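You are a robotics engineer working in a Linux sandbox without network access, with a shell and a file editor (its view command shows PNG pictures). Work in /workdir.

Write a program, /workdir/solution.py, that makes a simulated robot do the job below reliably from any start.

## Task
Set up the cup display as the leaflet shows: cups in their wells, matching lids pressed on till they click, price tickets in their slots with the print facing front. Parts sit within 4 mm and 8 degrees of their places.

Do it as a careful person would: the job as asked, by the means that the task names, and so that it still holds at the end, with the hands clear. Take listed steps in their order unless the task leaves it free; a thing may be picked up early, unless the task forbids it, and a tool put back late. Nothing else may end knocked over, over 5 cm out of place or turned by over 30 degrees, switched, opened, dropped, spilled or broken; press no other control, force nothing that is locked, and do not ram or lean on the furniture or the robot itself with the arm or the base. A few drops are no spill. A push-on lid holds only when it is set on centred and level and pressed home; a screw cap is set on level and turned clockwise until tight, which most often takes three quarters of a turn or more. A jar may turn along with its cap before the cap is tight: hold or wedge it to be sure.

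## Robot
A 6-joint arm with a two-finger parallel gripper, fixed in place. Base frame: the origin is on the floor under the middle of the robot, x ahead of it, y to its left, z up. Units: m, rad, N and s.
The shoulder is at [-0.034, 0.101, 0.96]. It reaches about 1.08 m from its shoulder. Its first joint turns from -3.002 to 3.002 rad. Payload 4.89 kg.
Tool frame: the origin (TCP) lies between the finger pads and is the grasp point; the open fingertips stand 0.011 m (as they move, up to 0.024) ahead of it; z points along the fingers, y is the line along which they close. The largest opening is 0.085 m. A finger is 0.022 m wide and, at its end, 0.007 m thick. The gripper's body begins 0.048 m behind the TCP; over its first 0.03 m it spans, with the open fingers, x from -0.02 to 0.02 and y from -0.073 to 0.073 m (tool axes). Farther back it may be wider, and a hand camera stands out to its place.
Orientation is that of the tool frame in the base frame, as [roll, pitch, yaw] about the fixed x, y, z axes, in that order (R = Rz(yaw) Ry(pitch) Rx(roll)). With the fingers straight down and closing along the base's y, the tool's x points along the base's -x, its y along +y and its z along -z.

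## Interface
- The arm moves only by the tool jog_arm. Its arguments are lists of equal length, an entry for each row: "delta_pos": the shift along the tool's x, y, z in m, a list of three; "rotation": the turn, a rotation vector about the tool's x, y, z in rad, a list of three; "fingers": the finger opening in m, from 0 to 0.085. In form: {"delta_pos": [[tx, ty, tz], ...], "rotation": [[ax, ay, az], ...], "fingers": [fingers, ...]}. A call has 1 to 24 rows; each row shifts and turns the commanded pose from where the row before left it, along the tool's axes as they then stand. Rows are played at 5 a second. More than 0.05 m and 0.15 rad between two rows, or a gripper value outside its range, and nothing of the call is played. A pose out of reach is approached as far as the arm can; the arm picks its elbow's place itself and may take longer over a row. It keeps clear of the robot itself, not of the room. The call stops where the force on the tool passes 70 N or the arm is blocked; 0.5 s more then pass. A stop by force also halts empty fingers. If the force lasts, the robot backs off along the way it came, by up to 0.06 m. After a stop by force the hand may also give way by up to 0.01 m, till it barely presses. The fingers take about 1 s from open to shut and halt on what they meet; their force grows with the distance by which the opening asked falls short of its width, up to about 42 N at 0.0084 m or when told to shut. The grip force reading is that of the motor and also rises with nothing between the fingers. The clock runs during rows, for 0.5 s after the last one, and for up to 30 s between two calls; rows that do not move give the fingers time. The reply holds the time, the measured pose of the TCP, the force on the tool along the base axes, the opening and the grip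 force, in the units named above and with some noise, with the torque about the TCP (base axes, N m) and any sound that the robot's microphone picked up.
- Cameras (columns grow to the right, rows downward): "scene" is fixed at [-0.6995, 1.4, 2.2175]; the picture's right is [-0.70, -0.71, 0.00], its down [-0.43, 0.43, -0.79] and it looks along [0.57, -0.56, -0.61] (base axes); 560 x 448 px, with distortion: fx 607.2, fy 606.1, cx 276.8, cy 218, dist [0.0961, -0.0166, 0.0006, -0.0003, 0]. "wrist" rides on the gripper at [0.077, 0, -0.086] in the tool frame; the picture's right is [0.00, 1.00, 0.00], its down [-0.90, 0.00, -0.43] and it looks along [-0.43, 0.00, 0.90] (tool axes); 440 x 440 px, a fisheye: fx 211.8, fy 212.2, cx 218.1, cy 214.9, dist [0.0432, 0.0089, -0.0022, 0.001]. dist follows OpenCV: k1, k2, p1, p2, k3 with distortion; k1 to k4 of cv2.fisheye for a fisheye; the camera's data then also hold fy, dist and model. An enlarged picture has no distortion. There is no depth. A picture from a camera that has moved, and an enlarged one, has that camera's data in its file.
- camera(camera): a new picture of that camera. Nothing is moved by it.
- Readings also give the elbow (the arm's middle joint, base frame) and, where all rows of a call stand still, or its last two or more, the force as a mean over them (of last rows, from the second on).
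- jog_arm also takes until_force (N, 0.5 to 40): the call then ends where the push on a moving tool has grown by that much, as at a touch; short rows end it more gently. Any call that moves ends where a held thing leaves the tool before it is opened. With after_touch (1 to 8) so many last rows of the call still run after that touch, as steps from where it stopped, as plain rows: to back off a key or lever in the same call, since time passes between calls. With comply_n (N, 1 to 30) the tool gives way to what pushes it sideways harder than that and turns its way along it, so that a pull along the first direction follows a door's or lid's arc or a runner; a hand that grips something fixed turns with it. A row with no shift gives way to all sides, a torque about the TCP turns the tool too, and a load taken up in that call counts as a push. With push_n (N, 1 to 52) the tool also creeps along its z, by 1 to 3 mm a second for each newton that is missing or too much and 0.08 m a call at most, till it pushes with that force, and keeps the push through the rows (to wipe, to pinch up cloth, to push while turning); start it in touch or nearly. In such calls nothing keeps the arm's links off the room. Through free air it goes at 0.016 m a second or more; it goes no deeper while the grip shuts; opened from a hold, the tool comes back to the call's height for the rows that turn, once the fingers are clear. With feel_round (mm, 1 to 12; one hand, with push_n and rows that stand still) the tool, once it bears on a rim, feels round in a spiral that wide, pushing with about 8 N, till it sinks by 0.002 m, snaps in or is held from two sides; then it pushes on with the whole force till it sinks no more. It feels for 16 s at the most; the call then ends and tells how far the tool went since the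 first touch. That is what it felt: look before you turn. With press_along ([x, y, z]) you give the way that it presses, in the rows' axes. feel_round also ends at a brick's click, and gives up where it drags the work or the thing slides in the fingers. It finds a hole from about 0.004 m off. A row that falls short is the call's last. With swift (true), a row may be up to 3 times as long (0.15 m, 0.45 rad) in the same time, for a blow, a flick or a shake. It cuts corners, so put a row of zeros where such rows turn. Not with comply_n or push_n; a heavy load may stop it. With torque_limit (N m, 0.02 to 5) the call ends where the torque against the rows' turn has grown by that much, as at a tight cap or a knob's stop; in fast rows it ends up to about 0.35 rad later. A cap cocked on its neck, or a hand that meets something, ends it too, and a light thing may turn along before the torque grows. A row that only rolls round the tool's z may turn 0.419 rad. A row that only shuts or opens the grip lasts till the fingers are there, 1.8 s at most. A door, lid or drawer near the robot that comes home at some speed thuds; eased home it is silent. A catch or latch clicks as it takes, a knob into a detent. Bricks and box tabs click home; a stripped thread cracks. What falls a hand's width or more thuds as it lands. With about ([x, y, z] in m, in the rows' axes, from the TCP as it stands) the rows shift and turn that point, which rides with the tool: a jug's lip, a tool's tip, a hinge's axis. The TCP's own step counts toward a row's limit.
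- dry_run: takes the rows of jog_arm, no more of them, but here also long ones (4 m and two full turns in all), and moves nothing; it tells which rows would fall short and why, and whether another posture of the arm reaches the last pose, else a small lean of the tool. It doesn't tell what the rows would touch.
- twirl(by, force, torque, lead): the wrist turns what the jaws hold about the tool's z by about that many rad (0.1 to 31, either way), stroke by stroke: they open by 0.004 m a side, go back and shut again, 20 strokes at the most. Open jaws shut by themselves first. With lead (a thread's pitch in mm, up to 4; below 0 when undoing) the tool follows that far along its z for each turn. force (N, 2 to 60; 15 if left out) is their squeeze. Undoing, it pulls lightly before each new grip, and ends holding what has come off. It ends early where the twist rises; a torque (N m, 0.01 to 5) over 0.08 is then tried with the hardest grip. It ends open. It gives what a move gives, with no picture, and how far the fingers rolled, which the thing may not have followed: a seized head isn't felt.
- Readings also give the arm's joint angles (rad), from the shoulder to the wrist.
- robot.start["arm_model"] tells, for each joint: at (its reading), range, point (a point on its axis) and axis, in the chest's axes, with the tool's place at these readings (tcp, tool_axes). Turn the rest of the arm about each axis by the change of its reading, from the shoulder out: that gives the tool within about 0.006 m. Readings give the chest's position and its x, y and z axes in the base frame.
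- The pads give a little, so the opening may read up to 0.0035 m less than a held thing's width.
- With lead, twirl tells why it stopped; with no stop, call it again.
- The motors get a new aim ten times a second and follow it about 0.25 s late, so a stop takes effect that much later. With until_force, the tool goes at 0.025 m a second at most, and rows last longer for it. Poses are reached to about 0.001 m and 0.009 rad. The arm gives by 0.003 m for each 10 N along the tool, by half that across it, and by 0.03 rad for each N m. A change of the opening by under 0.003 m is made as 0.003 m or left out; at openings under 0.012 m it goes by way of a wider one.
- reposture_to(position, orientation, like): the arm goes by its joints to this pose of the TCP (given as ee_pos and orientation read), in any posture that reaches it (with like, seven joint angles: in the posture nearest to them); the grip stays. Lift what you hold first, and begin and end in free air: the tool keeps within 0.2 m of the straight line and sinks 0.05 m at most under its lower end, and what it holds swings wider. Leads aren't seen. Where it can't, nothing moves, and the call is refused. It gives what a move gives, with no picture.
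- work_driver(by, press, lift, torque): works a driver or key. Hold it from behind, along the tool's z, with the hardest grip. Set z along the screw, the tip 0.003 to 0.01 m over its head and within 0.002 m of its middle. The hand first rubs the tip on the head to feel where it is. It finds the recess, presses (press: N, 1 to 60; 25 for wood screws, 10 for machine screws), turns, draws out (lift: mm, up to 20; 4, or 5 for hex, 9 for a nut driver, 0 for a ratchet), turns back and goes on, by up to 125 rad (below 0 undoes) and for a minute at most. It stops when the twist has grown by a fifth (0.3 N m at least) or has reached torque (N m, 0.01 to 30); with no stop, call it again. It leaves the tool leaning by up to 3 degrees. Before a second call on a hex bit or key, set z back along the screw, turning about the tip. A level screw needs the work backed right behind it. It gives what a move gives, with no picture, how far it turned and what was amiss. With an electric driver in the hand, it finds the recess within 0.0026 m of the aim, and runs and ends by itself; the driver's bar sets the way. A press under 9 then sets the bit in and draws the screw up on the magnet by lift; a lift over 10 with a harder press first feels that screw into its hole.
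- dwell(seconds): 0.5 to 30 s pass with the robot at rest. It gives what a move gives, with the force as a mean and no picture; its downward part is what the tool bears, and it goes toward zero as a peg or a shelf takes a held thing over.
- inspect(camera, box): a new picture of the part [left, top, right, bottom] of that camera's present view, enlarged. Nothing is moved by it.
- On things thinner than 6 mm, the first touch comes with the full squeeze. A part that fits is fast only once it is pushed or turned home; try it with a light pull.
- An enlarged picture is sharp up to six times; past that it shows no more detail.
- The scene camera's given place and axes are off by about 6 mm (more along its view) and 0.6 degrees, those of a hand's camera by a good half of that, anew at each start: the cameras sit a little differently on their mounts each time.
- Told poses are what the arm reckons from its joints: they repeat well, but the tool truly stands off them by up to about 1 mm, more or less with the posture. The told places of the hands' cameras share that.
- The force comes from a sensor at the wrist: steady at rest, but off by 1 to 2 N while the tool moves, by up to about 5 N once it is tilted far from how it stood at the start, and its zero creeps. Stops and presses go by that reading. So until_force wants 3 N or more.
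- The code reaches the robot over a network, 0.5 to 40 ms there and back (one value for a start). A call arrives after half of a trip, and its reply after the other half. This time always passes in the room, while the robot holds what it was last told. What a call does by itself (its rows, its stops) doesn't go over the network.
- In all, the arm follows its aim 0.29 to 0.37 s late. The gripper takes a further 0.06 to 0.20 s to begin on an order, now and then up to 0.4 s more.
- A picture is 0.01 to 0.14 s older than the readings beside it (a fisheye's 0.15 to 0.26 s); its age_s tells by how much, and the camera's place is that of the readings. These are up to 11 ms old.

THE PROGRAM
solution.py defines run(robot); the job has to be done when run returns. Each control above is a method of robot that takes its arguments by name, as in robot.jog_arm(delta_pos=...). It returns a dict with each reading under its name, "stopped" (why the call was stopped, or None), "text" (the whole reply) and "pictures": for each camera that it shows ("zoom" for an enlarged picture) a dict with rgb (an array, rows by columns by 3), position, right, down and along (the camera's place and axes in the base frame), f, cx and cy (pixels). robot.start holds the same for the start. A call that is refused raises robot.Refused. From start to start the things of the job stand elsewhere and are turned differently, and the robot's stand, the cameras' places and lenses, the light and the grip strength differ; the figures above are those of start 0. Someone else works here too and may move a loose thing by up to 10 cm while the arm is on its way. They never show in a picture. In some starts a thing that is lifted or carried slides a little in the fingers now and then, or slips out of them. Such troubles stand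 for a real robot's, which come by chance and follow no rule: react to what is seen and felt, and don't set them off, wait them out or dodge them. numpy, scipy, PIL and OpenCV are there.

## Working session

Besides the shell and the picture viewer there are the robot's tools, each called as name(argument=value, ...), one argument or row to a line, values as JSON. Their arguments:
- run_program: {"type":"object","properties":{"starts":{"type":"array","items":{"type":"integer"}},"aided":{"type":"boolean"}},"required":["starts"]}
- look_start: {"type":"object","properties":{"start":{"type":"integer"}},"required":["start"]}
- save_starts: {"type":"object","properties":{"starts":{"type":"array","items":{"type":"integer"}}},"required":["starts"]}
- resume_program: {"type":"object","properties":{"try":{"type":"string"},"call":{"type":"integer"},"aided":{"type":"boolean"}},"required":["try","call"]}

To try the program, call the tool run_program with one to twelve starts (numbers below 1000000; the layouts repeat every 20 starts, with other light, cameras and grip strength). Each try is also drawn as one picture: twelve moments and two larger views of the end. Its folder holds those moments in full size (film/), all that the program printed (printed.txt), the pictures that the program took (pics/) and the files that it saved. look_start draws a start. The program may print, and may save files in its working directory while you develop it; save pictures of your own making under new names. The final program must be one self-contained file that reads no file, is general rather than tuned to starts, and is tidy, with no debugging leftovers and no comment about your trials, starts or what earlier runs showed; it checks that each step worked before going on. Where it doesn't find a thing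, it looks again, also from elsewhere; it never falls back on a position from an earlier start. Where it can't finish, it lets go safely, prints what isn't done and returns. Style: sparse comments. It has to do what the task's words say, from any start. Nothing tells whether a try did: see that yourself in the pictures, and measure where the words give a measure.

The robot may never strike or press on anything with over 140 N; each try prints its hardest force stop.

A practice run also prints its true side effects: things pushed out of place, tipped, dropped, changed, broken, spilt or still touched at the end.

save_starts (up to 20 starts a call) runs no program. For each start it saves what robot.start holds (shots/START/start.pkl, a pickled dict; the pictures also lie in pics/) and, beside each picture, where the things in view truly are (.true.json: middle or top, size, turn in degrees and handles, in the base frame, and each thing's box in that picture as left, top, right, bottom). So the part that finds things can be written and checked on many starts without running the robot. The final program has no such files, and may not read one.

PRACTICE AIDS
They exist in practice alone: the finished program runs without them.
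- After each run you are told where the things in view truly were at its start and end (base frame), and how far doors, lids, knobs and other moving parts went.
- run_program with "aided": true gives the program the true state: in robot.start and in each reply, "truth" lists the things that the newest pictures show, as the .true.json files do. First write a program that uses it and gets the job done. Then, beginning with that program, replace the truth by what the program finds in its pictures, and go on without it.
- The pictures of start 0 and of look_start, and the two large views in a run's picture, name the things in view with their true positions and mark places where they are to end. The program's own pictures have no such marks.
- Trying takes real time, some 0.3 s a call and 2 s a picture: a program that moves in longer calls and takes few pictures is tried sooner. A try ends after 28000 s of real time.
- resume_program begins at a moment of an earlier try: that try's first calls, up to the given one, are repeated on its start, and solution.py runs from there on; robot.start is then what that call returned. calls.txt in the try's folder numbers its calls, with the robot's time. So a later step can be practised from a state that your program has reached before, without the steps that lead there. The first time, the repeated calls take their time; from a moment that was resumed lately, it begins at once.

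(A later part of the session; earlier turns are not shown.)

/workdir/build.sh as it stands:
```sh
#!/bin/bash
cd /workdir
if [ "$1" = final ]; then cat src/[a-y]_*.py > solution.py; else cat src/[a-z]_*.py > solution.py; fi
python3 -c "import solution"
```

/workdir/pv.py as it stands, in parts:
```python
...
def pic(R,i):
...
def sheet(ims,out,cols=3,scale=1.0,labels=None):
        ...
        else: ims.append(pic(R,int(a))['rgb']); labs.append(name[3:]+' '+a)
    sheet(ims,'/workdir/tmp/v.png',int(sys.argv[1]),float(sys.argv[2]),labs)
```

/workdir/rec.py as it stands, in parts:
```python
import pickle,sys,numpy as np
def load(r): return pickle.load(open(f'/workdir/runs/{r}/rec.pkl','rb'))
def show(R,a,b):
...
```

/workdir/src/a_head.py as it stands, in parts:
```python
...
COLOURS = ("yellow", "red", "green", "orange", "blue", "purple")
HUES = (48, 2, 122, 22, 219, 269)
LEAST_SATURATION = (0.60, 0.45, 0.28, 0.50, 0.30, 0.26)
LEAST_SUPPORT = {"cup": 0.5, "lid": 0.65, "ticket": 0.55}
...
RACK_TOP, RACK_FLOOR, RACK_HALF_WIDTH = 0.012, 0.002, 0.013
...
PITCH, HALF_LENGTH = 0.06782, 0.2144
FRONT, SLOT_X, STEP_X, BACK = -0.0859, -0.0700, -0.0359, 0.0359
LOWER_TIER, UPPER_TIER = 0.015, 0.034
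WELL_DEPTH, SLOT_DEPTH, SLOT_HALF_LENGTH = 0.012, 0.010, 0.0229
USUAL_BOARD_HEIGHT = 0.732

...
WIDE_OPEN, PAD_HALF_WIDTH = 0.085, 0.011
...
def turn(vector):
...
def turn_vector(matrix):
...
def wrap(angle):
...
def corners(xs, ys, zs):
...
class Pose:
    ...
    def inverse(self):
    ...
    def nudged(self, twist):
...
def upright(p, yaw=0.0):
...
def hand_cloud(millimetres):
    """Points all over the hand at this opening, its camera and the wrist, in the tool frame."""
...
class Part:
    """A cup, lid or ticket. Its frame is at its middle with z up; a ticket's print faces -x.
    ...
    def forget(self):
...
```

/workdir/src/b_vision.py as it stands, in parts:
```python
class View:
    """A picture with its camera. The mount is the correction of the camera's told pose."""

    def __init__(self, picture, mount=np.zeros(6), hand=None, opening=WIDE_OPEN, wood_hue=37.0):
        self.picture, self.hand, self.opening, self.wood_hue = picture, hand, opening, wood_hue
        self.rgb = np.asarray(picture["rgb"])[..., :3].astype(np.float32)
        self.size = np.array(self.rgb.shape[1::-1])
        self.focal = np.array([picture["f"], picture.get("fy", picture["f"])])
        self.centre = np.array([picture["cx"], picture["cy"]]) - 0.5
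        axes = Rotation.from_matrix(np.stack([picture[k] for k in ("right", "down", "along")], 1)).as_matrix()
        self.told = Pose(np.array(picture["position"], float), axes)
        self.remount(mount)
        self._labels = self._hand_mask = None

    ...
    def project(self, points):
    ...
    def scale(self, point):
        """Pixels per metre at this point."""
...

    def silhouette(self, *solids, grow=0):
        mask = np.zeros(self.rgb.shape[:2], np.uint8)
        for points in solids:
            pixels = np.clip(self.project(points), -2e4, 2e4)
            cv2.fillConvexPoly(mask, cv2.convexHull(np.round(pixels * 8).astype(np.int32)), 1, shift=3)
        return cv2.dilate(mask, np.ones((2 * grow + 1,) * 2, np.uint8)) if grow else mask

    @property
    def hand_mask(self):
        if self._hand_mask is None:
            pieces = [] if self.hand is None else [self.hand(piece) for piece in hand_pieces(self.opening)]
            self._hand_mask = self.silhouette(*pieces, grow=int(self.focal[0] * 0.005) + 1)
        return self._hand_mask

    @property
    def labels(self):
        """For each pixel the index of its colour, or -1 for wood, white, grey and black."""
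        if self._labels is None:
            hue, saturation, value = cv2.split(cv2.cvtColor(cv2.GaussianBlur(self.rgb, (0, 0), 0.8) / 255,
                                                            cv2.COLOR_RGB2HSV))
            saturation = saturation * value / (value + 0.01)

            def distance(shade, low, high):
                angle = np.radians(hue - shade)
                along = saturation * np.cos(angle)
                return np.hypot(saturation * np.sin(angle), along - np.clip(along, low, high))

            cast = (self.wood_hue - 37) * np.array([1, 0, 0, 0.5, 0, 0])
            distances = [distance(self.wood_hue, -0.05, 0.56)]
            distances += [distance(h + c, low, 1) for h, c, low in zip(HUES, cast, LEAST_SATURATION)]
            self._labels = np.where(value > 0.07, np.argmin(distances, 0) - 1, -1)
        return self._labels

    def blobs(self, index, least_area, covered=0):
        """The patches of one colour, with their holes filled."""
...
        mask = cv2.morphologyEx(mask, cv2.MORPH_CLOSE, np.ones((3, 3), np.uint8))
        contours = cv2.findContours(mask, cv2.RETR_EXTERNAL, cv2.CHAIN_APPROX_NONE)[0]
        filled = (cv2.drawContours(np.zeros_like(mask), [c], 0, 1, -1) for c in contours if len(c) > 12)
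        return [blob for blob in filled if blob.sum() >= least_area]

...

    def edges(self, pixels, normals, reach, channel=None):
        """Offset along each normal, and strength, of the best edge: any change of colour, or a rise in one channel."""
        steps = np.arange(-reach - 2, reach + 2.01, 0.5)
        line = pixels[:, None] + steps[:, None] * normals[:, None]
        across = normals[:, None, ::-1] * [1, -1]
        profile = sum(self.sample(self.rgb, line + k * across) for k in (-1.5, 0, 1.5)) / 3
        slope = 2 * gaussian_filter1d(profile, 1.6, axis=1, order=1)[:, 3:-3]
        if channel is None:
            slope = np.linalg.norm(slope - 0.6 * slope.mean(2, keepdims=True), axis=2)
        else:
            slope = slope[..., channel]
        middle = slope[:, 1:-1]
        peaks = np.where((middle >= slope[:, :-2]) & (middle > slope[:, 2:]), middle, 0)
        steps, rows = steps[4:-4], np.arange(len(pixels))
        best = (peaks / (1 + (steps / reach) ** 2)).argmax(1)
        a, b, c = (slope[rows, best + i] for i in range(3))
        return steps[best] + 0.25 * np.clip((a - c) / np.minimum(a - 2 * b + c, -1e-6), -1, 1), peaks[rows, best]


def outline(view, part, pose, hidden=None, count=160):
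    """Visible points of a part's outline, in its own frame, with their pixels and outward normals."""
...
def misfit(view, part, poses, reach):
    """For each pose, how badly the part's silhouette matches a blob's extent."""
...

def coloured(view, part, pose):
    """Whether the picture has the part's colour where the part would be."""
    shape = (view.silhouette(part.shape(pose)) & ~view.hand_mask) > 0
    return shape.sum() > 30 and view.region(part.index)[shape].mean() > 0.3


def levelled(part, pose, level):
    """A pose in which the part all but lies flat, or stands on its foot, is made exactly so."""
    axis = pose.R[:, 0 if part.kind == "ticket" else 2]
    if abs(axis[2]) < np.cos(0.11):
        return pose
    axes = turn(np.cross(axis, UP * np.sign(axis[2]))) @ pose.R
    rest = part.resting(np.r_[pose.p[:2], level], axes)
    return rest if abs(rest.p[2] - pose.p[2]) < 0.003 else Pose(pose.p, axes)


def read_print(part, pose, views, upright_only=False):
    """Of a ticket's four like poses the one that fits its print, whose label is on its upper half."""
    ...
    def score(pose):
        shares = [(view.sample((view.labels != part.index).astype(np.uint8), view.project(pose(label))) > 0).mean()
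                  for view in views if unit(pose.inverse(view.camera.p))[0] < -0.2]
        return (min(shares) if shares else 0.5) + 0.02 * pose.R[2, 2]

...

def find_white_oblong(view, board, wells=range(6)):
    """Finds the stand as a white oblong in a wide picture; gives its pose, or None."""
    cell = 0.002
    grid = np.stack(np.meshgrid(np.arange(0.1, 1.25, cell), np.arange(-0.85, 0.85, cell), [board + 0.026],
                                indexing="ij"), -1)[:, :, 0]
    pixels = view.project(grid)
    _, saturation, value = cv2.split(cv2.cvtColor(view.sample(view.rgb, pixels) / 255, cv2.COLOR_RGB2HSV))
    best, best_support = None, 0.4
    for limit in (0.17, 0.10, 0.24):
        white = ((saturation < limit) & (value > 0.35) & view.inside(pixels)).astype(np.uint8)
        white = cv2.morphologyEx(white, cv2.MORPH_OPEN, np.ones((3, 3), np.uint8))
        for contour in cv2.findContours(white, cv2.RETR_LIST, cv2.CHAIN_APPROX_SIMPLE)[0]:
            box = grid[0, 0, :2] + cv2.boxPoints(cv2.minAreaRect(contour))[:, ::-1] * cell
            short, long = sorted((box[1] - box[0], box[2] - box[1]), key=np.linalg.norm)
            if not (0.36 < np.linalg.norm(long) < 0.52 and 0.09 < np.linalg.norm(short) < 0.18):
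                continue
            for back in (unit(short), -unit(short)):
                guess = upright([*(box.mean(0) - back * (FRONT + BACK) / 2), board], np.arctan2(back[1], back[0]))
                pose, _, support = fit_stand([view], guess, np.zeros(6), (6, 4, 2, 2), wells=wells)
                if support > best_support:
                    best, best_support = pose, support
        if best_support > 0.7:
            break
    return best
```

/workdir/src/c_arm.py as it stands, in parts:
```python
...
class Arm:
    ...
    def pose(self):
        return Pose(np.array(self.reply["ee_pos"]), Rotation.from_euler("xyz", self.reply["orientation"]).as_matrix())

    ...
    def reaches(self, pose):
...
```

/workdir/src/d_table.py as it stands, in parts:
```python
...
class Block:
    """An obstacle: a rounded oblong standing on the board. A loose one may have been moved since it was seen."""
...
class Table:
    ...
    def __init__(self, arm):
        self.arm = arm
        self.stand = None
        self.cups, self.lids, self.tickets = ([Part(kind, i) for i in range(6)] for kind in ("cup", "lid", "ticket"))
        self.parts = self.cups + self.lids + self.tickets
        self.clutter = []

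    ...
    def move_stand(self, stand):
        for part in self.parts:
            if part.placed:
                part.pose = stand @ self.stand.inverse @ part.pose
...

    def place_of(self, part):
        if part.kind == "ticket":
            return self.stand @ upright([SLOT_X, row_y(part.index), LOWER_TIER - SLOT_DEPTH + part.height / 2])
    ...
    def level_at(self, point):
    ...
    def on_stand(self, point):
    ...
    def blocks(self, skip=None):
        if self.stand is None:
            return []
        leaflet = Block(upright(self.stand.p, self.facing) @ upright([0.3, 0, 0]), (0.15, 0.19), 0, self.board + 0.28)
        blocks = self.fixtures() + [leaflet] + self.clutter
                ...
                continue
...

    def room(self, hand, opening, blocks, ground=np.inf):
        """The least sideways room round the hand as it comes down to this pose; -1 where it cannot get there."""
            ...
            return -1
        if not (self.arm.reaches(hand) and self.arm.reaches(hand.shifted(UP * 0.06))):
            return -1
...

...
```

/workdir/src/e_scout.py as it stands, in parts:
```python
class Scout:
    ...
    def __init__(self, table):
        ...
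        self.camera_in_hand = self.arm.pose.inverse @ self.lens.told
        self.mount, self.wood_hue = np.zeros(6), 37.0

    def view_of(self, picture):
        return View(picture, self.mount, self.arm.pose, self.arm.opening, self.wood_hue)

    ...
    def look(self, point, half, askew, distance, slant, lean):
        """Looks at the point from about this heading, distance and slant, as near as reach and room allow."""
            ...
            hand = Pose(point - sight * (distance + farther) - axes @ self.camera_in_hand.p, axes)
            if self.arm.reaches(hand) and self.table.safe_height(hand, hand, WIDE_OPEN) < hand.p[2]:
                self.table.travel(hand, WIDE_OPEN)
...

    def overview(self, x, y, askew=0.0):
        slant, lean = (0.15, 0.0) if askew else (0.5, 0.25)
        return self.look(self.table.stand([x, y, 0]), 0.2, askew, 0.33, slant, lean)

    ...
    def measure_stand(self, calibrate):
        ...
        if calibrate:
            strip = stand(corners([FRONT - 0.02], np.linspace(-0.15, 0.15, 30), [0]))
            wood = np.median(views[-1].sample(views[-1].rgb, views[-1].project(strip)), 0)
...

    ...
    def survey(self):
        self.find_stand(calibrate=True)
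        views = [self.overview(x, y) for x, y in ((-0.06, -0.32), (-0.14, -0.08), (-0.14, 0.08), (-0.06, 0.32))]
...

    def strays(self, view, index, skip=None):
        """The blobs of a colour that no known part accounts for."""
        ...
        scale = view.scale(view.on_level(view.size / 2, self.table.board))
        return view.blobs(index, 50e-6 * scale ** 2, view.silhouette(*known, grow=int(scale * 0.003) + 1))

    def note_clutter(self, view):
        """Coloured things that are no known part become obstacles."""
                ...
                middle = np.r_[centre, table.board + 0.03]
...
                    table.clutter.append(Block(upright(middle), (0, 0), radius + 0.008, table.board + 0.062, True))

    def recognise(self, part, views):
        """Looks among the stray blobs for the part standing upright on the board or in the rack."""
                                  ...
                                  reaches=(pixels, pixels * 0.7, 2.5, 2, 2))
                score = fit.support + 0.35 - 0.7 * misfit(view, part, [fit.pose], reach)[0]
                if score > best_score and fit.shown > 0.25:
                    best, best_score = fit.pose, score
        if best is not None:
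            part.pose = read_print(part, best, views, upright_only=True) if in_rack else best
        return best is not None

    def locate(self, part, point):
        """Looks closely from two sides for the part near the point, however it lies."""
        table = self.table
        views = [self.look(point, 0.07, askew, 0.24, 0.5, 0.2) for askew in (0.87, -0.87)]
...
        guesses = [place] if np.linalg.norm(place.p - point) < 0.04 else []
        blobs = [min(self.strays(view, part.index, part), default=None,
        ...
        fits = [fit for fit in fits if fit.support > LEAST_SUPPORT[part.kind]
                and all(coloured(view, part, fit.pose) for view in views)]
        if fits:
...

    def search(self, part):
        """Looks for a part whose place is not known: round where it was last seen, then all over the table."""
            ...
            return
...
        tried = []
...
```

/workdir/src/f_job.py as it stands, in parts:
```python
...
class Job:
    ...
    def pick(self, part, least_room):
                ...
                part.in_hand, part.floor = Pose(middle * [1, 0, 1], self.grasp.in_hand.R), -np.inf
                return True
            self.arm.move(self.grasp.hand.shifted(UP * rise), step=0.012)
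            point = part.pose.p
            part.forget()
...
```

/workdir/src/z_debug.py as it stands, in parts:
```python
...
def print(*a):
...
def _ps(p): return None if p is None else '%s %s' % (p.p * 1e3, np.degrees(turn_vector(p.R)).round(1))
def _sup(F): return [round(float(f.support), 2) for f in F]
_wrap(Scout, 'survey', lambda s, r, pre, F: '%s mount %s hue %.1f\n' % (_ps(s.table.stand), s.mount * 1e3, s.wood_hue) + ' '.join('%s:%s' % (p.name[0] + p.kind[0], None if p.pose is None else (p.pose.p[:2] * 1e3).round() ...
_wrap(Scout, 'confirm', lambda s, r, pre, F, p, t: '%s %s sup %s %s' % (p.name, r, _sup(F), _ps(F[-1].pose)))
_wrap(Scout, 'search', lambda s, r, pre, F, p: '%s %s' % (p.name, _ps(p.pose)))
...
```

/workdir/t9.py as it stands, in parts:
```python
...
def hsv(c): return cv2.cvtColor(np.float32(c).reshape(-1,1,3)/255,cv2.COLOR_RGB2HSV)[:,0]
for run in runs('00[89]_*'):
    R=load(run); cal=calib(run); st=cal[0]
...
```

```bash
cd /workdir && cat > ed.py <<'E'
import os; os.chdir('/workdir')
H,V,A,T,S,J,Z=['src/%s.py'%n for n in 'a_head b_vision c_arm d_table e_scout f_job z_debug'.split()]
def sub(f,a,b,n=1):
    s=open(f).read(); assert s.count(a)>=1,(f,a); open(f,'w').write(s.replace(a,b) if n==0 else s.replace(a,b,n))
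def between(f,a,b,new):
    s=open(f).read(); i=s.index(a); j=s.index(b,i); open(f,'w').write(s[:i]+new+s[j:])
E
python3 - <<'E'
from ed import *
sub(H,'HUES = (48, 2, 122, 22, 219, 269)','HUES, WOOD_HUE = (48, 2, 125, 23, 220, 268), 36')
sub(V,'''opening=WIDE_OPEN, wood_hue=37.0):
        self.picture, self.hand, self.opening, self.wood_hue = picture, hand, opening, wood_hue''','''opening=WIDE_OPEN, white=np.ones(3)):
        self.picture, self.hand, self.opening, self.white = picture, hand, opening, white''')
sub(V,'''            hue, saturation, value = cv2.split(cv2.cvtColor(cv2.GaussianBlur(self.rgb, (0, 0), 0.8) / 255,
                                                            cv2.COLOR_RGB2HSV))
''','''            balanced = cv2.GaussianBlur(self.rgb, (0, 0), 0.8) / np.float32(255 * self.white)
            hue, saturation, value = cv2.split(cv2.cvtColor(balanced, cv2.COLOR_RGB2HSV))
''')
sub(V,'''            cast = (self.wood_hue - 37) * np.array([1, 0, 0, 0.5, 0, 0])
            distances = [distance(self.wood_hue, -0.05, 0.56)]
            distances += [distance(h + c, low, 1) for h, c, low in zip(HUES, cast, LEAST_SATURATION)]
''','''            distances = [distance(WOOD_HUE, -0.05, 0.56)] + [distance(h, low, 1) for h, low in zip(HUES, LEAST_SATURATION)]
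''')
between(V,'    def blobs(','    def edges(','''    def blobs(self, index, scale, covered):
        """The patches of one colour outside of what is covered, each filled out to its convex hull."""
        mask = ((self.labels == index) & (covered == 0)).astype(np.uint8)
        count, patches = cv2.connectedComponents(cv2.dilate(mask, np.ones((int(scale * 0.002) + 2,) * 2, np.uint8)))
        areas = np.bincount(patches[mask > 0], minlength=count)
        hulls = [cv2.convexHull(cv2.findNonZero(mask * (patches == i))) for i in np.flatnonzero(areas > 30e-6 * scale ** 2)]
        return [cv2.fillConvexPoly(np.zeros_like(mask), hull, 1) for hull in hulls]

''')
between(V,'def coloured(','def levelled(','''def coloured(view, part, pose, hidden=None):
    """The share of the part's outline that has the part's colour just inside."""
    _, at, normals = outline(view, part, pose, hidden)
    inside = np.round(at - normals * 0.001 * view.scale(pose.p)).astype(int).clip(0, view.size - 1)
    return (view.labels[inside[:, 1], inside[:, 0]] == part.index).mean() if len(at) > 10 else 0.0


''')
sub(V,'def find_white_oblong(','''def white_of(views, stand):
    """The colour that the white stand has in these views, with a mean of one."""
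    top = stand(corners((FRONT + 0.005, BACK - 0.005), (-HALF_LENGTH + 0.01, HALF_LENGTH - 0.01), [UPPER_TIER - 0.008]))
    pixels = np.vstack([view.rgb[(view.silhouette(top) > view.hand_mask)] for view in views])
    pixels = pixels[(pixels.max(1) < 245) & (pixels.min(1) > 70)]
    return np.median(pixels / pixels.mean(1, keepdims=True), axis=0) if len(pixels) else np.ones(3)


def find_white_oblong(''')
sub(S,'self.mount, self.wood_hue = np.zeros(6), 37.0','self.mount, self.white = np.zeros(6), np.ones(3)')
sub(S,'self.arm.opening, self.wood_hue)','self.arm.opening, self.white)')
between(S,'''            strip = stand(''','''        return True

    def find_stand''','''            self.mount, self.white = mount, white_of(views, stand)
''')
sub(Z,"hue %.1f\\n' % (_ps(s.table.stand), s.mount * 1e3, s.wood_hue)","white %s\\n' % (_ps(s.table.stand), s.mount * 1e3, s.white * 100)")
E
cat > dev.py <<'E'
import re,glob,os,importlib,sys,numpy as np,cv2
from rec import load
from pv import pic,sheet
src=''.join(open(f).read() for f in sorted(glob.glob('/workdir/src/[a-y]_*.py')))
exec(compile(src,'sol','exec'),globals())
np.set_printoptions(precision=2,suppress=True,linewidth=200)
def log(run):
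    f=f'/workdir/runs/{run}/log.txt'
    return open(f if os.path.exists(f) else f'/workdir/runs/{run}/printed.txt').read().splitlines()
def nums(s): return np.array(s.split(),float)
def pose_of(a,b): return Pose(nums(a)/1e3,turn(np.radians(nums(b))))
def calib(run,R=None):
    for l in log(run):
        m=re.search(r'survey \[(.*?)\] \[(.*?)\] mount \[(.*?)\] (?:hue|white \[(.*?)\])',l)
        if m:
            cal=[pose_of(m.group(1),m.group(2)),nums(m.group(3))/1e3,np.ones(3)]
            if m.group(4): cal[2]=nums(m.group(4))/100
            else:
                R=R or load(run); ins=[i for i,r in enumerate(R) if r[0]=='inspect']
                cal[2]=white_of([view_at(R,i,cal) for i in (ins[3:7] if run<'010' else ins[:5])],cal[0])
            return cal
def hand_at(R,i):
    r=R[i][2]
    while 'ee_pos' not in r: i-=1; r=R[i][2]
    return Pose(np.array(r['ee_pos']),Rotation.from_euler('xyz',r['orientation']).as_matrix()),r['opening']
def view_at(R,i,cal):
    h,o=hand_at(R,i); return View(pic(R,i),cal[1],h,o,cal[2])
def held(run,kind='ticket'):
    out=[];last=None
    for l in log(run):
        m=re.search(r'pick (\w+) (\w+) .* in_hand \[(.*?)\] \[(.*?)\]',l)
        if m: last=(Part(m.group(2),COLOURS.index(m.group(1))),pose_of(m.group(3),m.group(4)))
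        m=re.search(r'\[(\d+) \d+s\] weigh_grip',l)
        if m and last:
            if last[0].kind==kind: out.append((int(m.group(1)),)+last)
            last=None
    return out
def runs(pat): return [os.path.basename(d) for d in sorted(glob.glob('/workdir/runs/'+pat))]
PAL=np.uint8([[255,255,0],[255,0,0],[0,200,0],[255,128,0],[0,80,255],[170,0,255],[60,60,60]])
def painted(v): return PAL[v.labels]
class FakeRobot:
    Refused=RuntimeError
    def __init__(s,R): s.start=R[0][2]
def fake_job(R,cal):
    job=Job(FakeRobot(R)); job.table.stand=cal[0]; job.table.origin=upright(cal[0].p,job.table.facing); job.scout.mount=cal[1]; job.scout.white=cal[2]; return job
E
cat > t10.py <<'E'
from dev import *
import collections
D=collections.defaultdict(list)
for run in runs('00[89]_*')+runs('012_*'):
    R=load(run); cal=calib(run,R); job=fake_job(R,cal); print(run[4:],cal[2],end=' ')
    for l in log(run):
        m=re.search(r'\[(\d+) \d+s\] (confirm|seated) (\w+) (\w+) (True|False) sup \[?([\d.]+)\]? \[(.*?)\] \[(.*?)\]',l)
        if not m or float(m.group(6))<0.75: continue
        part=Part(m.group(4),COLOURS.index(m.group(3))); v=view_at(R,int(m.group(1)),cal)
        if m.group(2)=='confirm': pose=pose_of(m.group(7),m.group(8)); part.floor=cal[0].p[2]+RACK_TOP if part.kind=='ticket' else -np.inf
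        else:
            pl=job.table.place_of(part); pose=pl.nudged(np.r_[nums(m.group(7))/1e3,np.radians(nums(m.group(8)))]); part.floor=job.table.level_at(pl.p)
        D[(m.group(2)+('N' if run>'010' and m.group(2)=='seated' else ''),part.kind,part.index)].append(coloured(v,part,pose))
print()
for k in sorted({k[:2] for k in D}): print(k,' '.join('%s %.2f/%.2f'%(COLOURS[i][0],min(D[k+(i,)]),np.median(D[k+(i,)])) for i in range(6)))
E
python3 t10.py
```

```text
start1 [1.03 1.02 0.95] start2 [1.05 1.01 0.94] start10 [1.   1.02 0.98] start11 [1.03 1.02 0.95] start12 [1.02 1.   0.98] start13 [1.03 1.03 0.94] start15 [1.   1.01 0.99] start3 [1.03 1.01 0.96] start4 [1.01 1.01 0.98] start5 [1.01 1.02 0.97] start6 [0.99 1.01 0.99] start7 [1.02 1.   0.98] start8 [1.03 1.02 0.95] start9 [0.91 1.02 1.07] start1 [1.03 1.02 0.95] start8 [1.03 1.02 0.95] start9 [0.91 1.02 1.07] 
('confirm', 'cup') y 0.89/0.99 r 0.63/0.76 g 0.66/0.74 o 1.00/1.00 b 0.66/0.75 p 0.76/0.83
('confirm', 'lid') y 1.00/1.00 r 0.88/0.95 g 0.94/0.98 o 1.00/1.00 b 0.96/1.00 p 1.00/1.00
('confirm', 'ticket') y 0.93/1.00 r 0.98/1.00 g 0.94/0.99 o 0.97/1.00 b 0.00/0.99 p 0.99/1.00
('seated', 'cup') y 0.93/0.96 r 0.98/1.00 g 0.97/1.00 o 0.92/0.95 b 0.93/0.97 p 0.92/0.94
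('seated', 'lid') y 0.69/0.88 r 0.74/0.97 g 0.75/0.90 o 0.79/1.00 b 0.82/0.94 p 0.71/0.92
('seated', 'ticket') y 0.96/0.99 r 0.99/1.00 g 0.99/1.00 o 0.98/1.00 b 0.99/1.00 p 0.99/1.00
('seatedN', 'cup') y 0.95/0.96 r 1.00/1.00 g 0.98/0.98 o 0.95/0.96 b 0.97/0.98 p 0.94/0.95
('seatedN', 'lid') y 0.72/0.98 r 0.86/0.89 g 0.91/0.97 o 0.85/1.00 b 0.96/0.99 p 0.87/0.99
('seatedN', 'ticket') y 0.99/1.00 r 1.00/1.00 g 1.00/1.00 o 1.00/1.00 b 1.00/1.00 p 1.00/1.00
```

```bash
cd /workdir && python3 - <<'E'
from ed import *
sub(H,'''USUAL_BOARD_HEIGHT''','''WORK_HALF_WIDTH = 0.54
USUAL_BOARD_HEIGHT''')
sub(T,'''        self.stand = None
''','''        self.stand = self.origin = None
''')
between(T,'''    @property
    def facing''','''    @property
    def empty_wells''','''    @property
    def facing(self):
        """The heading that looks square at the stand from the robot's side."""
        return wrap(2 * self.stand.yaw) / 2

''')
sub(T,'''        self.stand = stand
''','''        self.stand = stand
        if not any(part.home for part in self.parts):
            self.origin = upright(stand.p, self.facing)
''')
sub(T,'''Block(upright(self.stand.p, self.facing) @ upright''','''Block(self.origin @ upright''')
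sub(T,'''    def room(self''','''    def allows(self, hand):
        """Whether the arm reaches this pose, with the hand within the work area and so off the walls."""
        return self.arm.reaches(hand) and abs(self.origin.inverse(hand(hand_cloud(85)))[:, 1]).max() < WORK_HALF_WIDTH

    def room(self''')
sub(T,'if not (self.arm.reaches(hand) and self.arm','if not (self.allows(hand) and self.arm')
sub(S,'if self.arm.reaches(hand) and self.table.safe_height','if self.table.allows(hand) and self.table.safe_height')
sub(S,'self.table.stand([x, y, 0]), 0.2,','self.table.origin([x, y, 0]), 0.2,')
between(S,'''        views = [self.overview(x, y) for x, y in''','''    def strays(''','''        views = [self.overview(-0.06, -0.32)]
        views += [self.look(self.table.origin([-0.15, y, 0.02]), 0.11, 0, 0.25, 0.7, 0.3) for y in (-0.13, 0, 0.13)]
        views.append(self.overview(-0.06, 0.32))
        for part in self.table.parts:
            self.recognise(part, views)
        for view in views:
            self.note_clutter(view)

''')
sub(S,'view.blobs(index, 50e-6 * scale ** 2, view','view.blobs(index, scale, view')
sub(S,'''                if 0.012 < radius < 0.06 and blob.sum() > 3e-4 * view.scale(middle) ** 2 and not table.on_stand(middle):
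''','''                compact = blob.sum() > 0.8 * (radius * view.scale(middle)) ** 2
                if 0.012 < radius < 0.06 and compact and not table.on_stand(middle):
''')
between(S,'''                score = fit.support + 0.35''','''    def locate(''','''                score = fit.support + 0.35 - 0.7 * misfit(view, part, [fit.pose], reach)[0]
                if score > best_score and fit.shown > 0.25 and coloured(view, part, fit.pose):
                    best, best_score = (fit.pose, view), score
        if best is None:
            return False
        part.pose = read_print(part, best[0], [best[1]], upright_only=True) if in_rack else best[0]
        part.home = part.home or part.pose
        return True

''')
between(V,'def coloured(','def levelled(','''def coloured(view, part, pose, hidden=None):
    """Whether most of the part's outline has the part's colour just inside."""
    _, at, normals = outline(view, part, pose, hidden)
    inside = np.round(at - normals * 0.001 * view.scale(pose.p)).astype(int).clip(0, view.size - 1)
    return len(at) > 10 and (view.labels[inside[:, 1], inside[:, 0]] == part.index).mean() > 0.5


''')
sub(S,'''        place = table.place_of(part)
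        guesses = [place]''','''        if self.recognise(part, views):
            return True
        place = table.place_of(part)
        guesses = [place]''')
sub(S,'''all(coloured(view, part, fit.pose) for view in views)]''','''all(coloured(view, part, fit.pose, mask) for view, mask in zip(views, hidden))]''')
sub(S,'''near = table.stand.inverse(last)[:2]
        spots = sorted([*product((-0.12, 0.1), (-0.33, 0, 0.33)), (0, -0.6), (0, 0.6)],
                       key=lambda spot: np.linalg.norm(spot - near))''','''near = table.origin.inverse(last)[:2]
        spots = sorted(product((-0.12, 0.1), (-0.38, -0.13, 0.13, 0.38)), key=lambda spot: np.linalg.norm(spot - near))''')
E
cat > t11.py <<'E'
from dev import *
import json,time
def locate_offline(job,part,R,idx,cal,point):
    vs=iter([view_at(R,i,cal) for i in idx]); job.scout.look=lambda *a:next(vs)
    t=time.time(); r=job.scout.locate(part,np.array(point)); 
    print('  locate',part.name,r,None if part.pose is None else (part.pose.p*1e3,np.degrees(turn_vector(part.pose.R))),'%.1fs'%(time.time()-t))
if __name__=='__main__':
  for run in runs('00[89]_*')+runs('012_*'):
    R=load(run); cal=calib(run,R); job=fake_job(R,cal); ins=[i for i,r in enumerate(R) if r[0]=='inspect']
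    views=[view_at(R,i,cal) for i in (ins[:3] if run<'010' else ins[5:9])]
    for p in job.table.parts: job.scout.recognise(p,views)
    for v in views: job.scout.note_clutter(v)
    st=cal[0].inverse
    print(run[4:],'missing',[p.name[0]+p.kind[0] for p in job.table.parts if p.pose is None],'tickets',[(p.name[0],int(round(st(p.pose.p)[1]*1e3)),int(np.degrees(p.pose.yaw))) for p in job.table.tickets if p.pose],'clutter',[(*(st(b.pose.p)[:2]*1e3).round().astype(int).tolist(),int(b.radius*1e3)) for b in job.table.clutter])
    if run=='012_start8':
        p=job.table.tickets[1]; p.pose=None; locate_offline(job,p,R,(284,286),cal,[.529,-.03,.748]); p.pose=None
        job.scout.recognise=lambda *a:False;  locate_offline(job,p,R,(284,286),cal,[.529,-.03,.748])
    if run=='012_start9':
        for p in job.table.parts: p.pose=None
        for p in job.table.parts: p.pose=job.table.place_of(p); p.placed=True
        p=job.table.tickets[5]; p.forget(); locate_offline(job,p,R,(315,317),cal,p.last_seen)
        p.forget(); job.table.place_of=lambda p:upright([0,0,0]); locate_offline(job,p,R,(315,317),cal,p.last_seen)
E
./build.sh; python3 t11.py
```

```text
start1 missing ['gl'] tickets [('y', 32, 0), ('r', -98, 0), ('g', 164, 0), ('o', -158, -1), ('b', -33, 0), ('p', 98, 0)] clutter [(88, -310, 33), (-228, -454, 20), (-228, -428, 20), (-228, -408, 20), (101, -309, 24), (234, -41, 24), (72, -281, 29), (227, -95, 21), (18, 275, 42)]
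start2 missing ['bc', 'gl'] tickets [('y', 33, 0), ('r', -97, 0), ('g', 164, 0), ('o', -163, 0), ('b', -32, 0), ('p', 98, 0)] clutter [(86, -308, 34), (-231, -454, 22), (-232, -421, 24), (77, -310, 34), (100, -310, 24), (87, -294, 41), (72, -280, 29), (19, 274, 42), (24, 361, 50)]
start10 missing ['yt'] tickets [('r', -98, 0), ('g', 163, 0), ('o', -163, 0), ('b', -32, 0), ('p', 98, 0)] clutter [(-232, -454, 23), (88, -310, 33), (-233, -438, 21), (-232, -416, 28), (78, -309, 34), (100, -310, 24), (72, -281, 28)]
start11 missing ['oc', 'gl'] tickets [('y', 32, 0), ('r', -98, 0), ('g', 164, 0), ('o', -163, 0), ('b', -32, 0), ('p', 98, 0)] clutter [(88, -310, 32), (-230, -454, 22), (-231, -439, 20), (-230, -417, 27), (76, -315, 30), (100, -309, 24), (73, -281, 28), (20, 276, 41), (-147, 361, 35)]
start12 missing ['gl'] tickets [('y', 33, 0), ('r', -97, 0), ('g', 164, 0), ('o', -168, 1), ('b', -32, 0), ('p', 98, 0)] clutter [(-231, -451, 21), (85, -309, 34), (-231, -450, 21), (-231, -424, 21), (99, -310, 24), (85, -295, 41), (72, -281, 28), (102, -315, 21), (220, 150, 22), (20, 276, 42), (222, 145, 20)]
start13 missing ['gl'] tickets [('y', 33, 0), ('r', -97, 0), ('g', 163, 0), ('o', -163, 0), ('b', -32, 0), ('p', 98, 0)] clutter [(88, -309, 33), (-231, -451, 23), (-233, -436, 20), (-231, -425, 22), (-231, -409, 24), (79, -309, 34), (102, -310, 24), (87, -295, 42), (73, -280, 29), (104, -314, 21), (19, 275, 41), (242, 160, 21)]
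start15 missing [] tickets [('y', 33, 0), ('r', -98, 0), ('g', 164, 0), ('o', -163, 0), ('b', -32, 0), ('p', 98, 0)] clutter [(-231, -454, 22), (89, -310, 33), (-234, -437, 20), (-231, -428, 22), (-231, -410, 25), (75, -322, 29), (101, -310, 24), (70, -281, 31)]
start3 missing [] tickets [('y', 32, 0), ('r', -98, 0), ('g', 163, 0), ('o', -163, 0), ('b', -33, 0), ('p', 98, 0)] clutter [(86, -310, 33), (-230, -451, 22), (-230, -426, 21), (-230, -410, 23), (74, -320, 29), (100, -310, 24), (235, -189, 20), (72, -279, 29)]
start4 missing ['bc', 'gl'] tickets [('y', 32, 0), ('r', -98, 0), ('g', 163, 0), ('o', -163, 0), ('b', -32, 0), ('p', 97, 0)] clutter [(87, -309, 34), (-231, -451, 22), (-232, -438, 20), (-231, -426, 21), (-231, -410, 24), (79, -310, 34), (100, -309, 24), (87, -295, 41), (73, -281, 29), (19, 276, 41), (26, 357, 50)]
start5 missing ['gc', 'bc'] tickets [('y', 33, 0), ('r', -97, 0), ('g', 164, 0), ('o', -164, 0), ('b', -32, 0), ('p', 98, 0)] clutter [(86, -309, 34), (-232, -452, 22), (-232, -437, 21), (-231, -426, 22), (-231, -416, 21), (-231, -405, 22), (85, -314, 38), (86, -296, 42), (73, -278, 29), (19, 276, 41), (24, 361, 49)]
start6 missing ['bc', 'gl', 'yt'] tickets [('r', -98, 0), ('g', 163, 0), ('o', -164, 0), ('b', -33, 0), ('p', 98, 0)] clutter [(-230, -454, 21), (-230, -428, 20), (87, -310, 33), (73, -321, 29), (100, -310, 25), (72, -278, 28), (234, -125, 20), (231, -146, 23), (33, 288, 42), (25, 359, 49)]
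start7 missing ['gl'] tickets [('y', 32, 0), ('r', -98, 0), ('g', 164, 0), ('o', -164, 0), ('b', -32, 0), ('p', 97, 0)] clutter [(-230, -453, 21), (-227, -423, 20), (85, -310, 34), (-230, -454, 21), (-230, -428, 21), (-230, -419, 21), (-230, -408, 21), (76, -320, 31), (101, -309, 24), (73, -281, 29), (19, 275, 42)]
start8 missing ['gl'] tickets [('y', 32, -1), ('r', -98, 0), ('g', 164, 0), ('o', -164, 0), ('b', -32, 0), ('p', 98, 0)] clutter [(88, -310, 33), (-230, -452, 21), (-232, -437, 20), (-230, -425, 21), (-230, -415, 21), (-230, -404, 21), (76, -316, 32), (100, -310, 24), (84, -295, 39), (73, -281, 28), (19, 276, 42)]
start9 missing ['bc', 'gl', 'yt'] tickets [('r', -98, 0), ('g', 163, 0), ('o', -164, 0), ('b', -32, 0), ('p', 98, 0)] clutter [(-230, -452, 21), (-232, -437, 20), (-230, -425, 21), (-230, -401, 21), (87, -309, 33), (-230, -451, 21), (-229, -425, 20), (101, -310, 24), (87, -295, 41), (74, -281, 30), (19, 275, 41), (24, 361, 49)]
start1 missing ['gc'] tickets [('y', 33, -1), ('r', -98, 0), ('g', 162, 1), ('o', -163, 0), ('b', -32, -1), ('p', 98, 0)] clutter [(-239, -449, 25), (-239, -413, 29), (-311, -222, 26), (245, -66, 21), (241, -86, 24), (-250, 234, 44), (243, -83, 20), (239, -105, 24), (19, 277, 45), (-233, 471, 20), (303, 184, 24)]
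start8 missing [] tickets [('y', 33, 0), ('r', -98, 0), ('g', 162, 0), ('o', -164, 0), ('b', -33, 1), ('p', 97, 0)] clutter [(128, -643, 21), (300, -228, 20), (298, -249, 22), (-240, -451, 27), (-240, -413, 31), (297, -269, 23), (297, -291, 23), (296, -312, 25), (-284, -246, 67), (-251, 235, 42), (-235, -102, 21)]
  locate red ticket True (array([516.71, -15.46, 753.35]), array([-0.01, -0.  , -0.29])) 0.1s
  locate red ticket True (array([517.89, -15.6 , 753.21]), array([ -7.98,   1.13, 179.54])) 0.3s
start9 missing ['gc', 'bc', 'rt', 'gt', 'bt'] tickets [('y', 32, 2), ('o', -162, 0), ('p', 97, 0)] clutter [(-240, -450, 21), (-239, -422, 21), (-233, -408, 21), (-237, -447, 24), (-238, -426, 22), (-236, -408, 24), (-175, -404, 22), (-111, -512, 20), (1, -446, 25), (-311, -222, 29), (-298, -232, 22), (-321, -223, 20), (-286, -243, 39), (-246, -245, 37), (-249, 234, 39), (-157, -95, 40), (18, 276, 45), (25, 360, 54)]
  locate purple ticket True (array([650.14, -37.88, 756.1 ]), array([-0.82,  0.63, -0.21])) 0.3s
  locate purple ticket True (array([650.18, -37.86, 756.1 ]), array([-0.76,  0.5 , -0.24])) 0.3s
```

```bash
cd /workdir && python3 - <<'E'
from dev import *
ims=[];labs=[]
for run,idx in (('012_start9',(15,17,21)),('008_start2',(4,8)),('012_start8',(284,))):
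    R=load(run); cal=calib(run,R)
    for i in idx:
        v=view_at(R,i,cal); ims+=[np.clip(v.rgb/v.white,0,255),painted(v)]; labs+=[run[4:]+' %d'%i,'']
sheet(ims,'tmp/v.png',4,0.9,labs)
E
```

```text
(no output)
```

View /workdir/tmp/v.png

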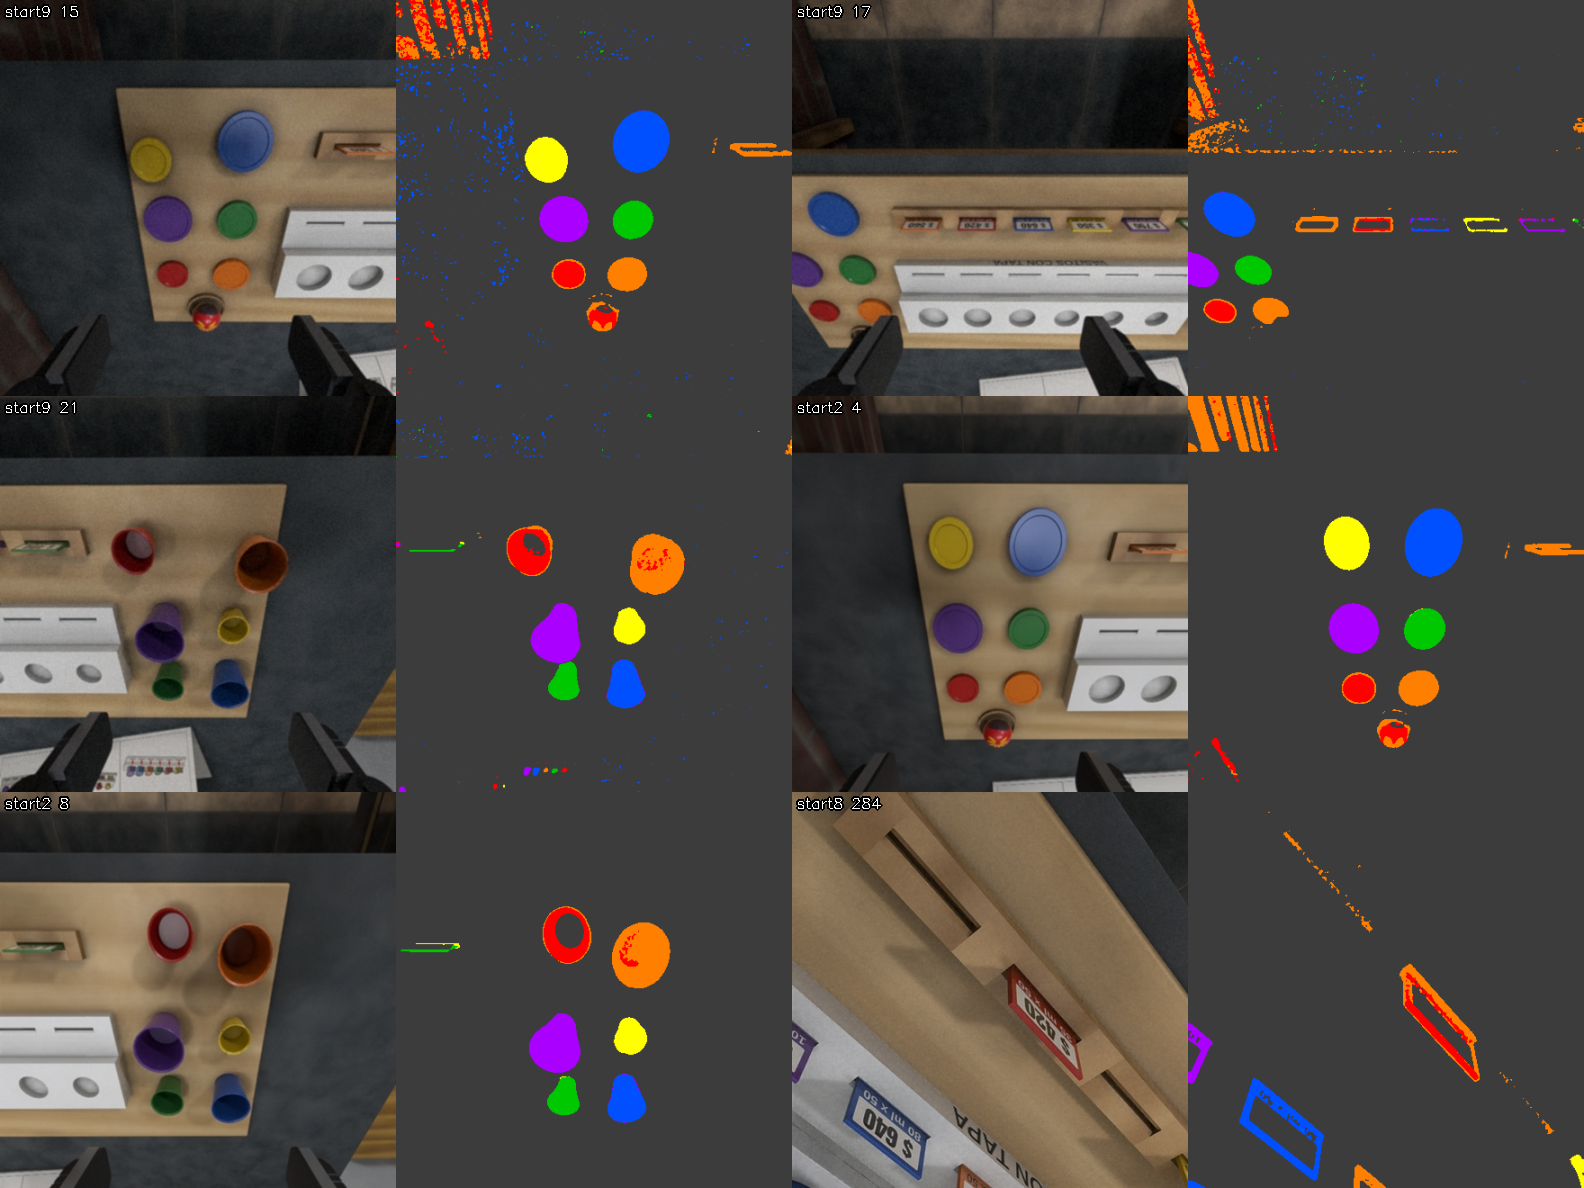

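```bash
cd /workdir && python3 - <<'E'
from dev import *
for run,i,idx,P in (('012_start8',284,1,[516.7,-15.5,753.3]),('012_start8',286,1,[516.7,-15.5,753.3]),('012_start8',17,3,[516.7,-81,753.3]),('012_start8',17,1,[516.7,-16,753.3]),('012_start9',17,3,[566.7,-31,753.3]),('012_start9',17,1,[566.7,34,753.3])):
    R=load(run); cal=calib(run,R); v=view_at(R,i,cal); pose=upright(np.array(P)/1e3)
    im=cv2.cvtColor(cv2.GaussianBlur(v.rgb,(0,0),0.8)/np.float32(255*v.white),cv2.COLOR_RGB2HSV)
    out=[]
    for z in (-0.007,-0.004,0.0168):
        px=np.round(v.project(pose(corners([-0.001],np.linspace(-0.02,0.02,30),[z])))).astype(int); h=im[px[:,1],px[:,0]]
        out.append(np.r_[np.percentile((h[:,0]+180)%360-180,[20,80]),np.median(h[:,1])])
    print(run,i,COLOURS[idx],*out)
E
python3 - <<'E'
from ed import *
sub(H,'(48, 2, 125, 23, 220, 268)','(48, 4, 125, 26, 220, 268)')
sub(H,'(0.60, 0.45, 0.28, 0.50, 0.30, 0.26)','(0.60, 0.45, 0.28, 0.62, 0.40, 0.26)')
sub(V,'''    inside = np.round(at - normals * 0.001 * view.scale(pose.p)).astype(int).clip(0, view.size - 1)
''','''    inset = (0.001 if part.kind == "ticket" else 0.0025) * view.scale(pose.p)
    inside = np.round(at - normals * inset).astype(int).clip(0, view.size - 1)
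''')
sub(V,'[0] < -0.2]','[0] < -0.12]')
sub(V,'+ 0.02 * pose.R[2, 2]','+ 0.02 * (pose.R[0, 0] + pose.R[2, 2])')
sub(S,'askew, 0.24, 0.5, 0.2) for askew in (0.87, -0.87)]','askew, 0.24, 0.6, 0.25) for askew in (0.7, -0.7)]')
sub(S,'''                if 0.012 < radius < 0.06 and compact and not table.on_stand(middle):''','''                if 0.014 < radius < 0.06 and compact and not table.on_stand(middle):''')
E
./build.sh; python3 t11.py | cut -c1-330; sed -i 's/append(coloured(v,part,pose))/append(float(coloured(v,part,pose)))/' t10.py; python3 t10.py | tail -9
```

```text
012_start8 284 red [11.78 12.91  0.56] [10.97 12.74  0.45] [ 9.68 11.79  0.6 ]
012_start8 286 red [10.74 12.42  0.51] [10.81 13.17  0.49] [6.25 7.47 0.74]
012_start8 17 orange [25.65 26.94  0.87] [24.45 26.05  0.69] [23.57 24.55  0.51]
012_start8 17 red [ 8.14 10.21  0.63] [ 8.43 10.98  0.43] [7.26 8.7  0.45]
012_start9 17 orange [24.53 26.05  0.81] [23.96 25.88  0.7 ] [21.6  22.71  0.52]
012_start9 17 red [ 8.41 10.51  0.54] [ 7.43 10.73  0.45] [7.79 9.58 0.42]
start1 missing [] tickets [('y', 32, 0), ('r', -98, 0), ('g', 164, 0), ('o', -167, 0), ('b', -33, 0), ('p', 98, 0)] clutter [(86, -310, 35), (101, -310, 23), (5, 355, 32)]
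start2 missing [] tickets [('y', 33, 0), ('r', -97, 0), ('g', 164, 0), ('o', -163, 0), ('b', -32, 0), ('p', 98, 0)] clutter [(86, -309, 34), (72, -325, 23), (100, -310, 23), (73, -279, 27), (14, 360, 41)]
start10 missing ['yt'] tickets [('r', -98, 0), ('g', 163, 0), ('o', -163, 0), ('b', -32, 0), ('p', 98, 0)] clutter [(-232, -453, 23), (-232, -427, 22), (-231, -407, 22), (87, -309, 33), (101, -310, 23), (74, -277, 26)]
start11 missing [] tickets [('y', 32, 0), ('r', -98, 0), ('g', 164, 0), ('o', -163, 0), ('b', -32, 0), ('p', 98, 0)] clutter [(-230, -454, 22), (-230, -408, 22), (87, -309, 33), (100, -310, 22), (74, -279, 26)]
start12 missing [] tickets [('y', 33, 0), ('r', -97, 0), ('g', 164, 0), ('o', -168, 0), ('b', -32, 0), ('p', 98, 0)] clutter [(-231, -450, 22), (85, -309, 35), (100, -310, 23), (84, -296, 43), (220, 150, 22)]
start13 missing [] tickets [('y', 33, 0), ('r', -97, 0), ('g', 163, 0), ('o', -163, 0), ('b', -32, 0), ('p', 98, 0)] clutter [(-231, -451, 23), (-231, -425, 22), (87, -310, 36), (102, -309, 23), (74, -280, 27)]
start15 missing [] tickets [('y', 33, 0), ('r', -98, 0), ('g', 164, 0), ('o', -163, 0), ('b', -32, 0), ('p', 98, 0)] clutter [(-231, -452, 22), (-231, -426, 22), (-231, -410, 24), (86, -310, 35), (101, -310, 23)]
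start3 missing [] tickets [('y', 32, 0), ('r', -98, 0), ('g', 163, 0), ('o', -163, 0), ('b', -33, 0), ('p', 98, 0)] clutter [(-230, -452, 22), (86, -309, 34), (101, -310, 23)]
start4 missing [] tickets [('y', 32, 0), ('r', -98, 0), ('g', 163, 0), ('o', -163, 0), ('b', -32, 0), ('p', 97, 0)] clutter [(-230, -452, 22), (-231, -410, 24), (86, -309, 35), (101, -310, 23), (10, 352, 35)]
start5 missing [] tickets [('y', 33, 0), ('r', -97, 0), ('g', 164, 0), ('o', -164, 0), ('b', -32, 0), ('p', 98, 0)] clutter [(-232, -452, 22), (-231, -426, 22), (-231, -417, 22), (85, -309, 35), (99, -310, 23)]
start6 missing ['yt'] tickets [('r', -98, 0), ('g', 163, 0), ('o', -164, 0), ('b', -33, 0), ('p', 98, 0)] clutter [(85, -310, 35), (100, -310, 23), (231, -146, 23), (7, 353, 32)]
start7 missing [] tickets [('y', 32, 0), ('r', -98, 0), ('g', 164, 0), ('o', -164, 0), ('b', -32, 0), ('p', 97, 0)] clutter [(-230, -418, 27), (85, -310, 36), (100, -310, 23), (10, 352, 37)]
start8 missing [] tickets [('y', 32, -1), ('r', -98, 0), ('g', 164, 0), ('o', -164, 0), ('b', -32, 0), ('p', 98, 0)] clutter [(-230, -452, 22), (86, -311, 34), (100, -310, 23), (84, -297, 43), (8, 356, 33)]
start9 missing ['yt'] tickets [('r', -98, 0), ('g', 163, 0), ('o', -164, 0), ('b', -32, 0), ('p', 98, 0)] clutter [(86, -310, 36), (100, -310, 23), (86, -296, 43)]
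start1 missing ['bt'] tickets [('y', 33, -1), ('r', -98, 0), ('g', 162, 1), ('o', -162, 0), ('p', 98, 0)] clutter [(-239, -449, 25), (-239, -424, 24), (-238, -408, 27), (-311, -223, 25), (-284, -234, 31), (-270, -248, 22), (-250, -237, 39), (241, -86, 24), (-163, -26, 28), (239, -105, 24)]
start8 missing [] tickets [('y', 33, 0), ('r', -98, 0), ('g', 162, 0), ('o', -162, -1), ('b', -31, -1), ('p', 97, 0)] clutter [(-240, -450, 27), (-240, -424, 26), (-240, -409, 28), (-3, -585, 27), (127, -643, 23), (179, -670, 31), (298, -249, 22), (297, -291, 23), (296, -312, 25), (-316, -224, 30), (-286, -243, 39), (-250, -241,
  locate red ticket True (array([516.71, -15.46, 753.35]), array([-0.01, -0.  , -0.3 ])) 0.1s
  locate red ticket True (array([517.89, -15.6 , 753.21]), array([-0.72, -5.09, -0.28])) 0.2s
start9 missing ['gt', 'bt'] tickets [('y', 32, 2), ('r', -98, 0), ('o', -162, 0), ('p', 97, 0)] clutter [(-237, -449, 24), (-239, -424, 22), (-237, -407, 26), (-311, -222, 29), (-286, -243, 38), (-248, -240, 40)]
  locate purple ticket True (array([650.14, -37.88, 756.1 ]), array([-0.82,  0.63, -0.21])) 0.3s
  locate purple ticket True (array([650.18, -37.86, 756.1 ]), array([-0.76,  0.5 , -0.24])) 0.2s
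('confirm', 'cup') y 1.00/1.00 r 1.00/1.00 g 1.00/1.00 o 1.00/1.00 b 1.00/1.00 p 1.00/1.00
('confirm', 'lid') y 1.00/1.00 r 1.00/1.00 g 1.00/1.00 o 1.00/1.00 b 1.00/1.00 p 1.00/1.00
('confirm', 'ticket') y 1.00/1.00 r 1.00/1.00 g 1.00/1.00 o 1.00/1.00 b 0.00/1.00 p 1.00/1.00
('seated', 'cup') y 1.00/1.00 r 1.00/1.00 g 1.00/1.00 o 1.00/1.00 b 1.00/1.00 p 1.00/1.00
('seated', 'lid') y 1.00/1.00 r 1.00/1.00 g 1.00/1.00 o 1.00/1.00 b 1.00/1.00 p 1.00/1.00
('seated', 'ticket') y 1.00/1.00 r 1.00/1.00 g 1.00/1.00 o 1.00/1.00 b 1.00/1.00 p 1.00/1.00
('seatedN', 'cup') y 1.00/1.00 r 1.00/1.00 g 1.00/1.00 o 1.00/1.00 b 1.00/1.00 p 1.00/1.00
('seatedN', 'lid') y 1.00/1.00 r 1.00/1.00 g 1.00/1.00 o 1.00/1.00 b 1.00/1.00 p 1.00/1.00
('seatedN', 'ticket') y 1.00/1.00 r 1.00/1.00 g 1.00/1.00 o 1.00/1.00 b 1.00/1.00 p 1.00/1.00
```

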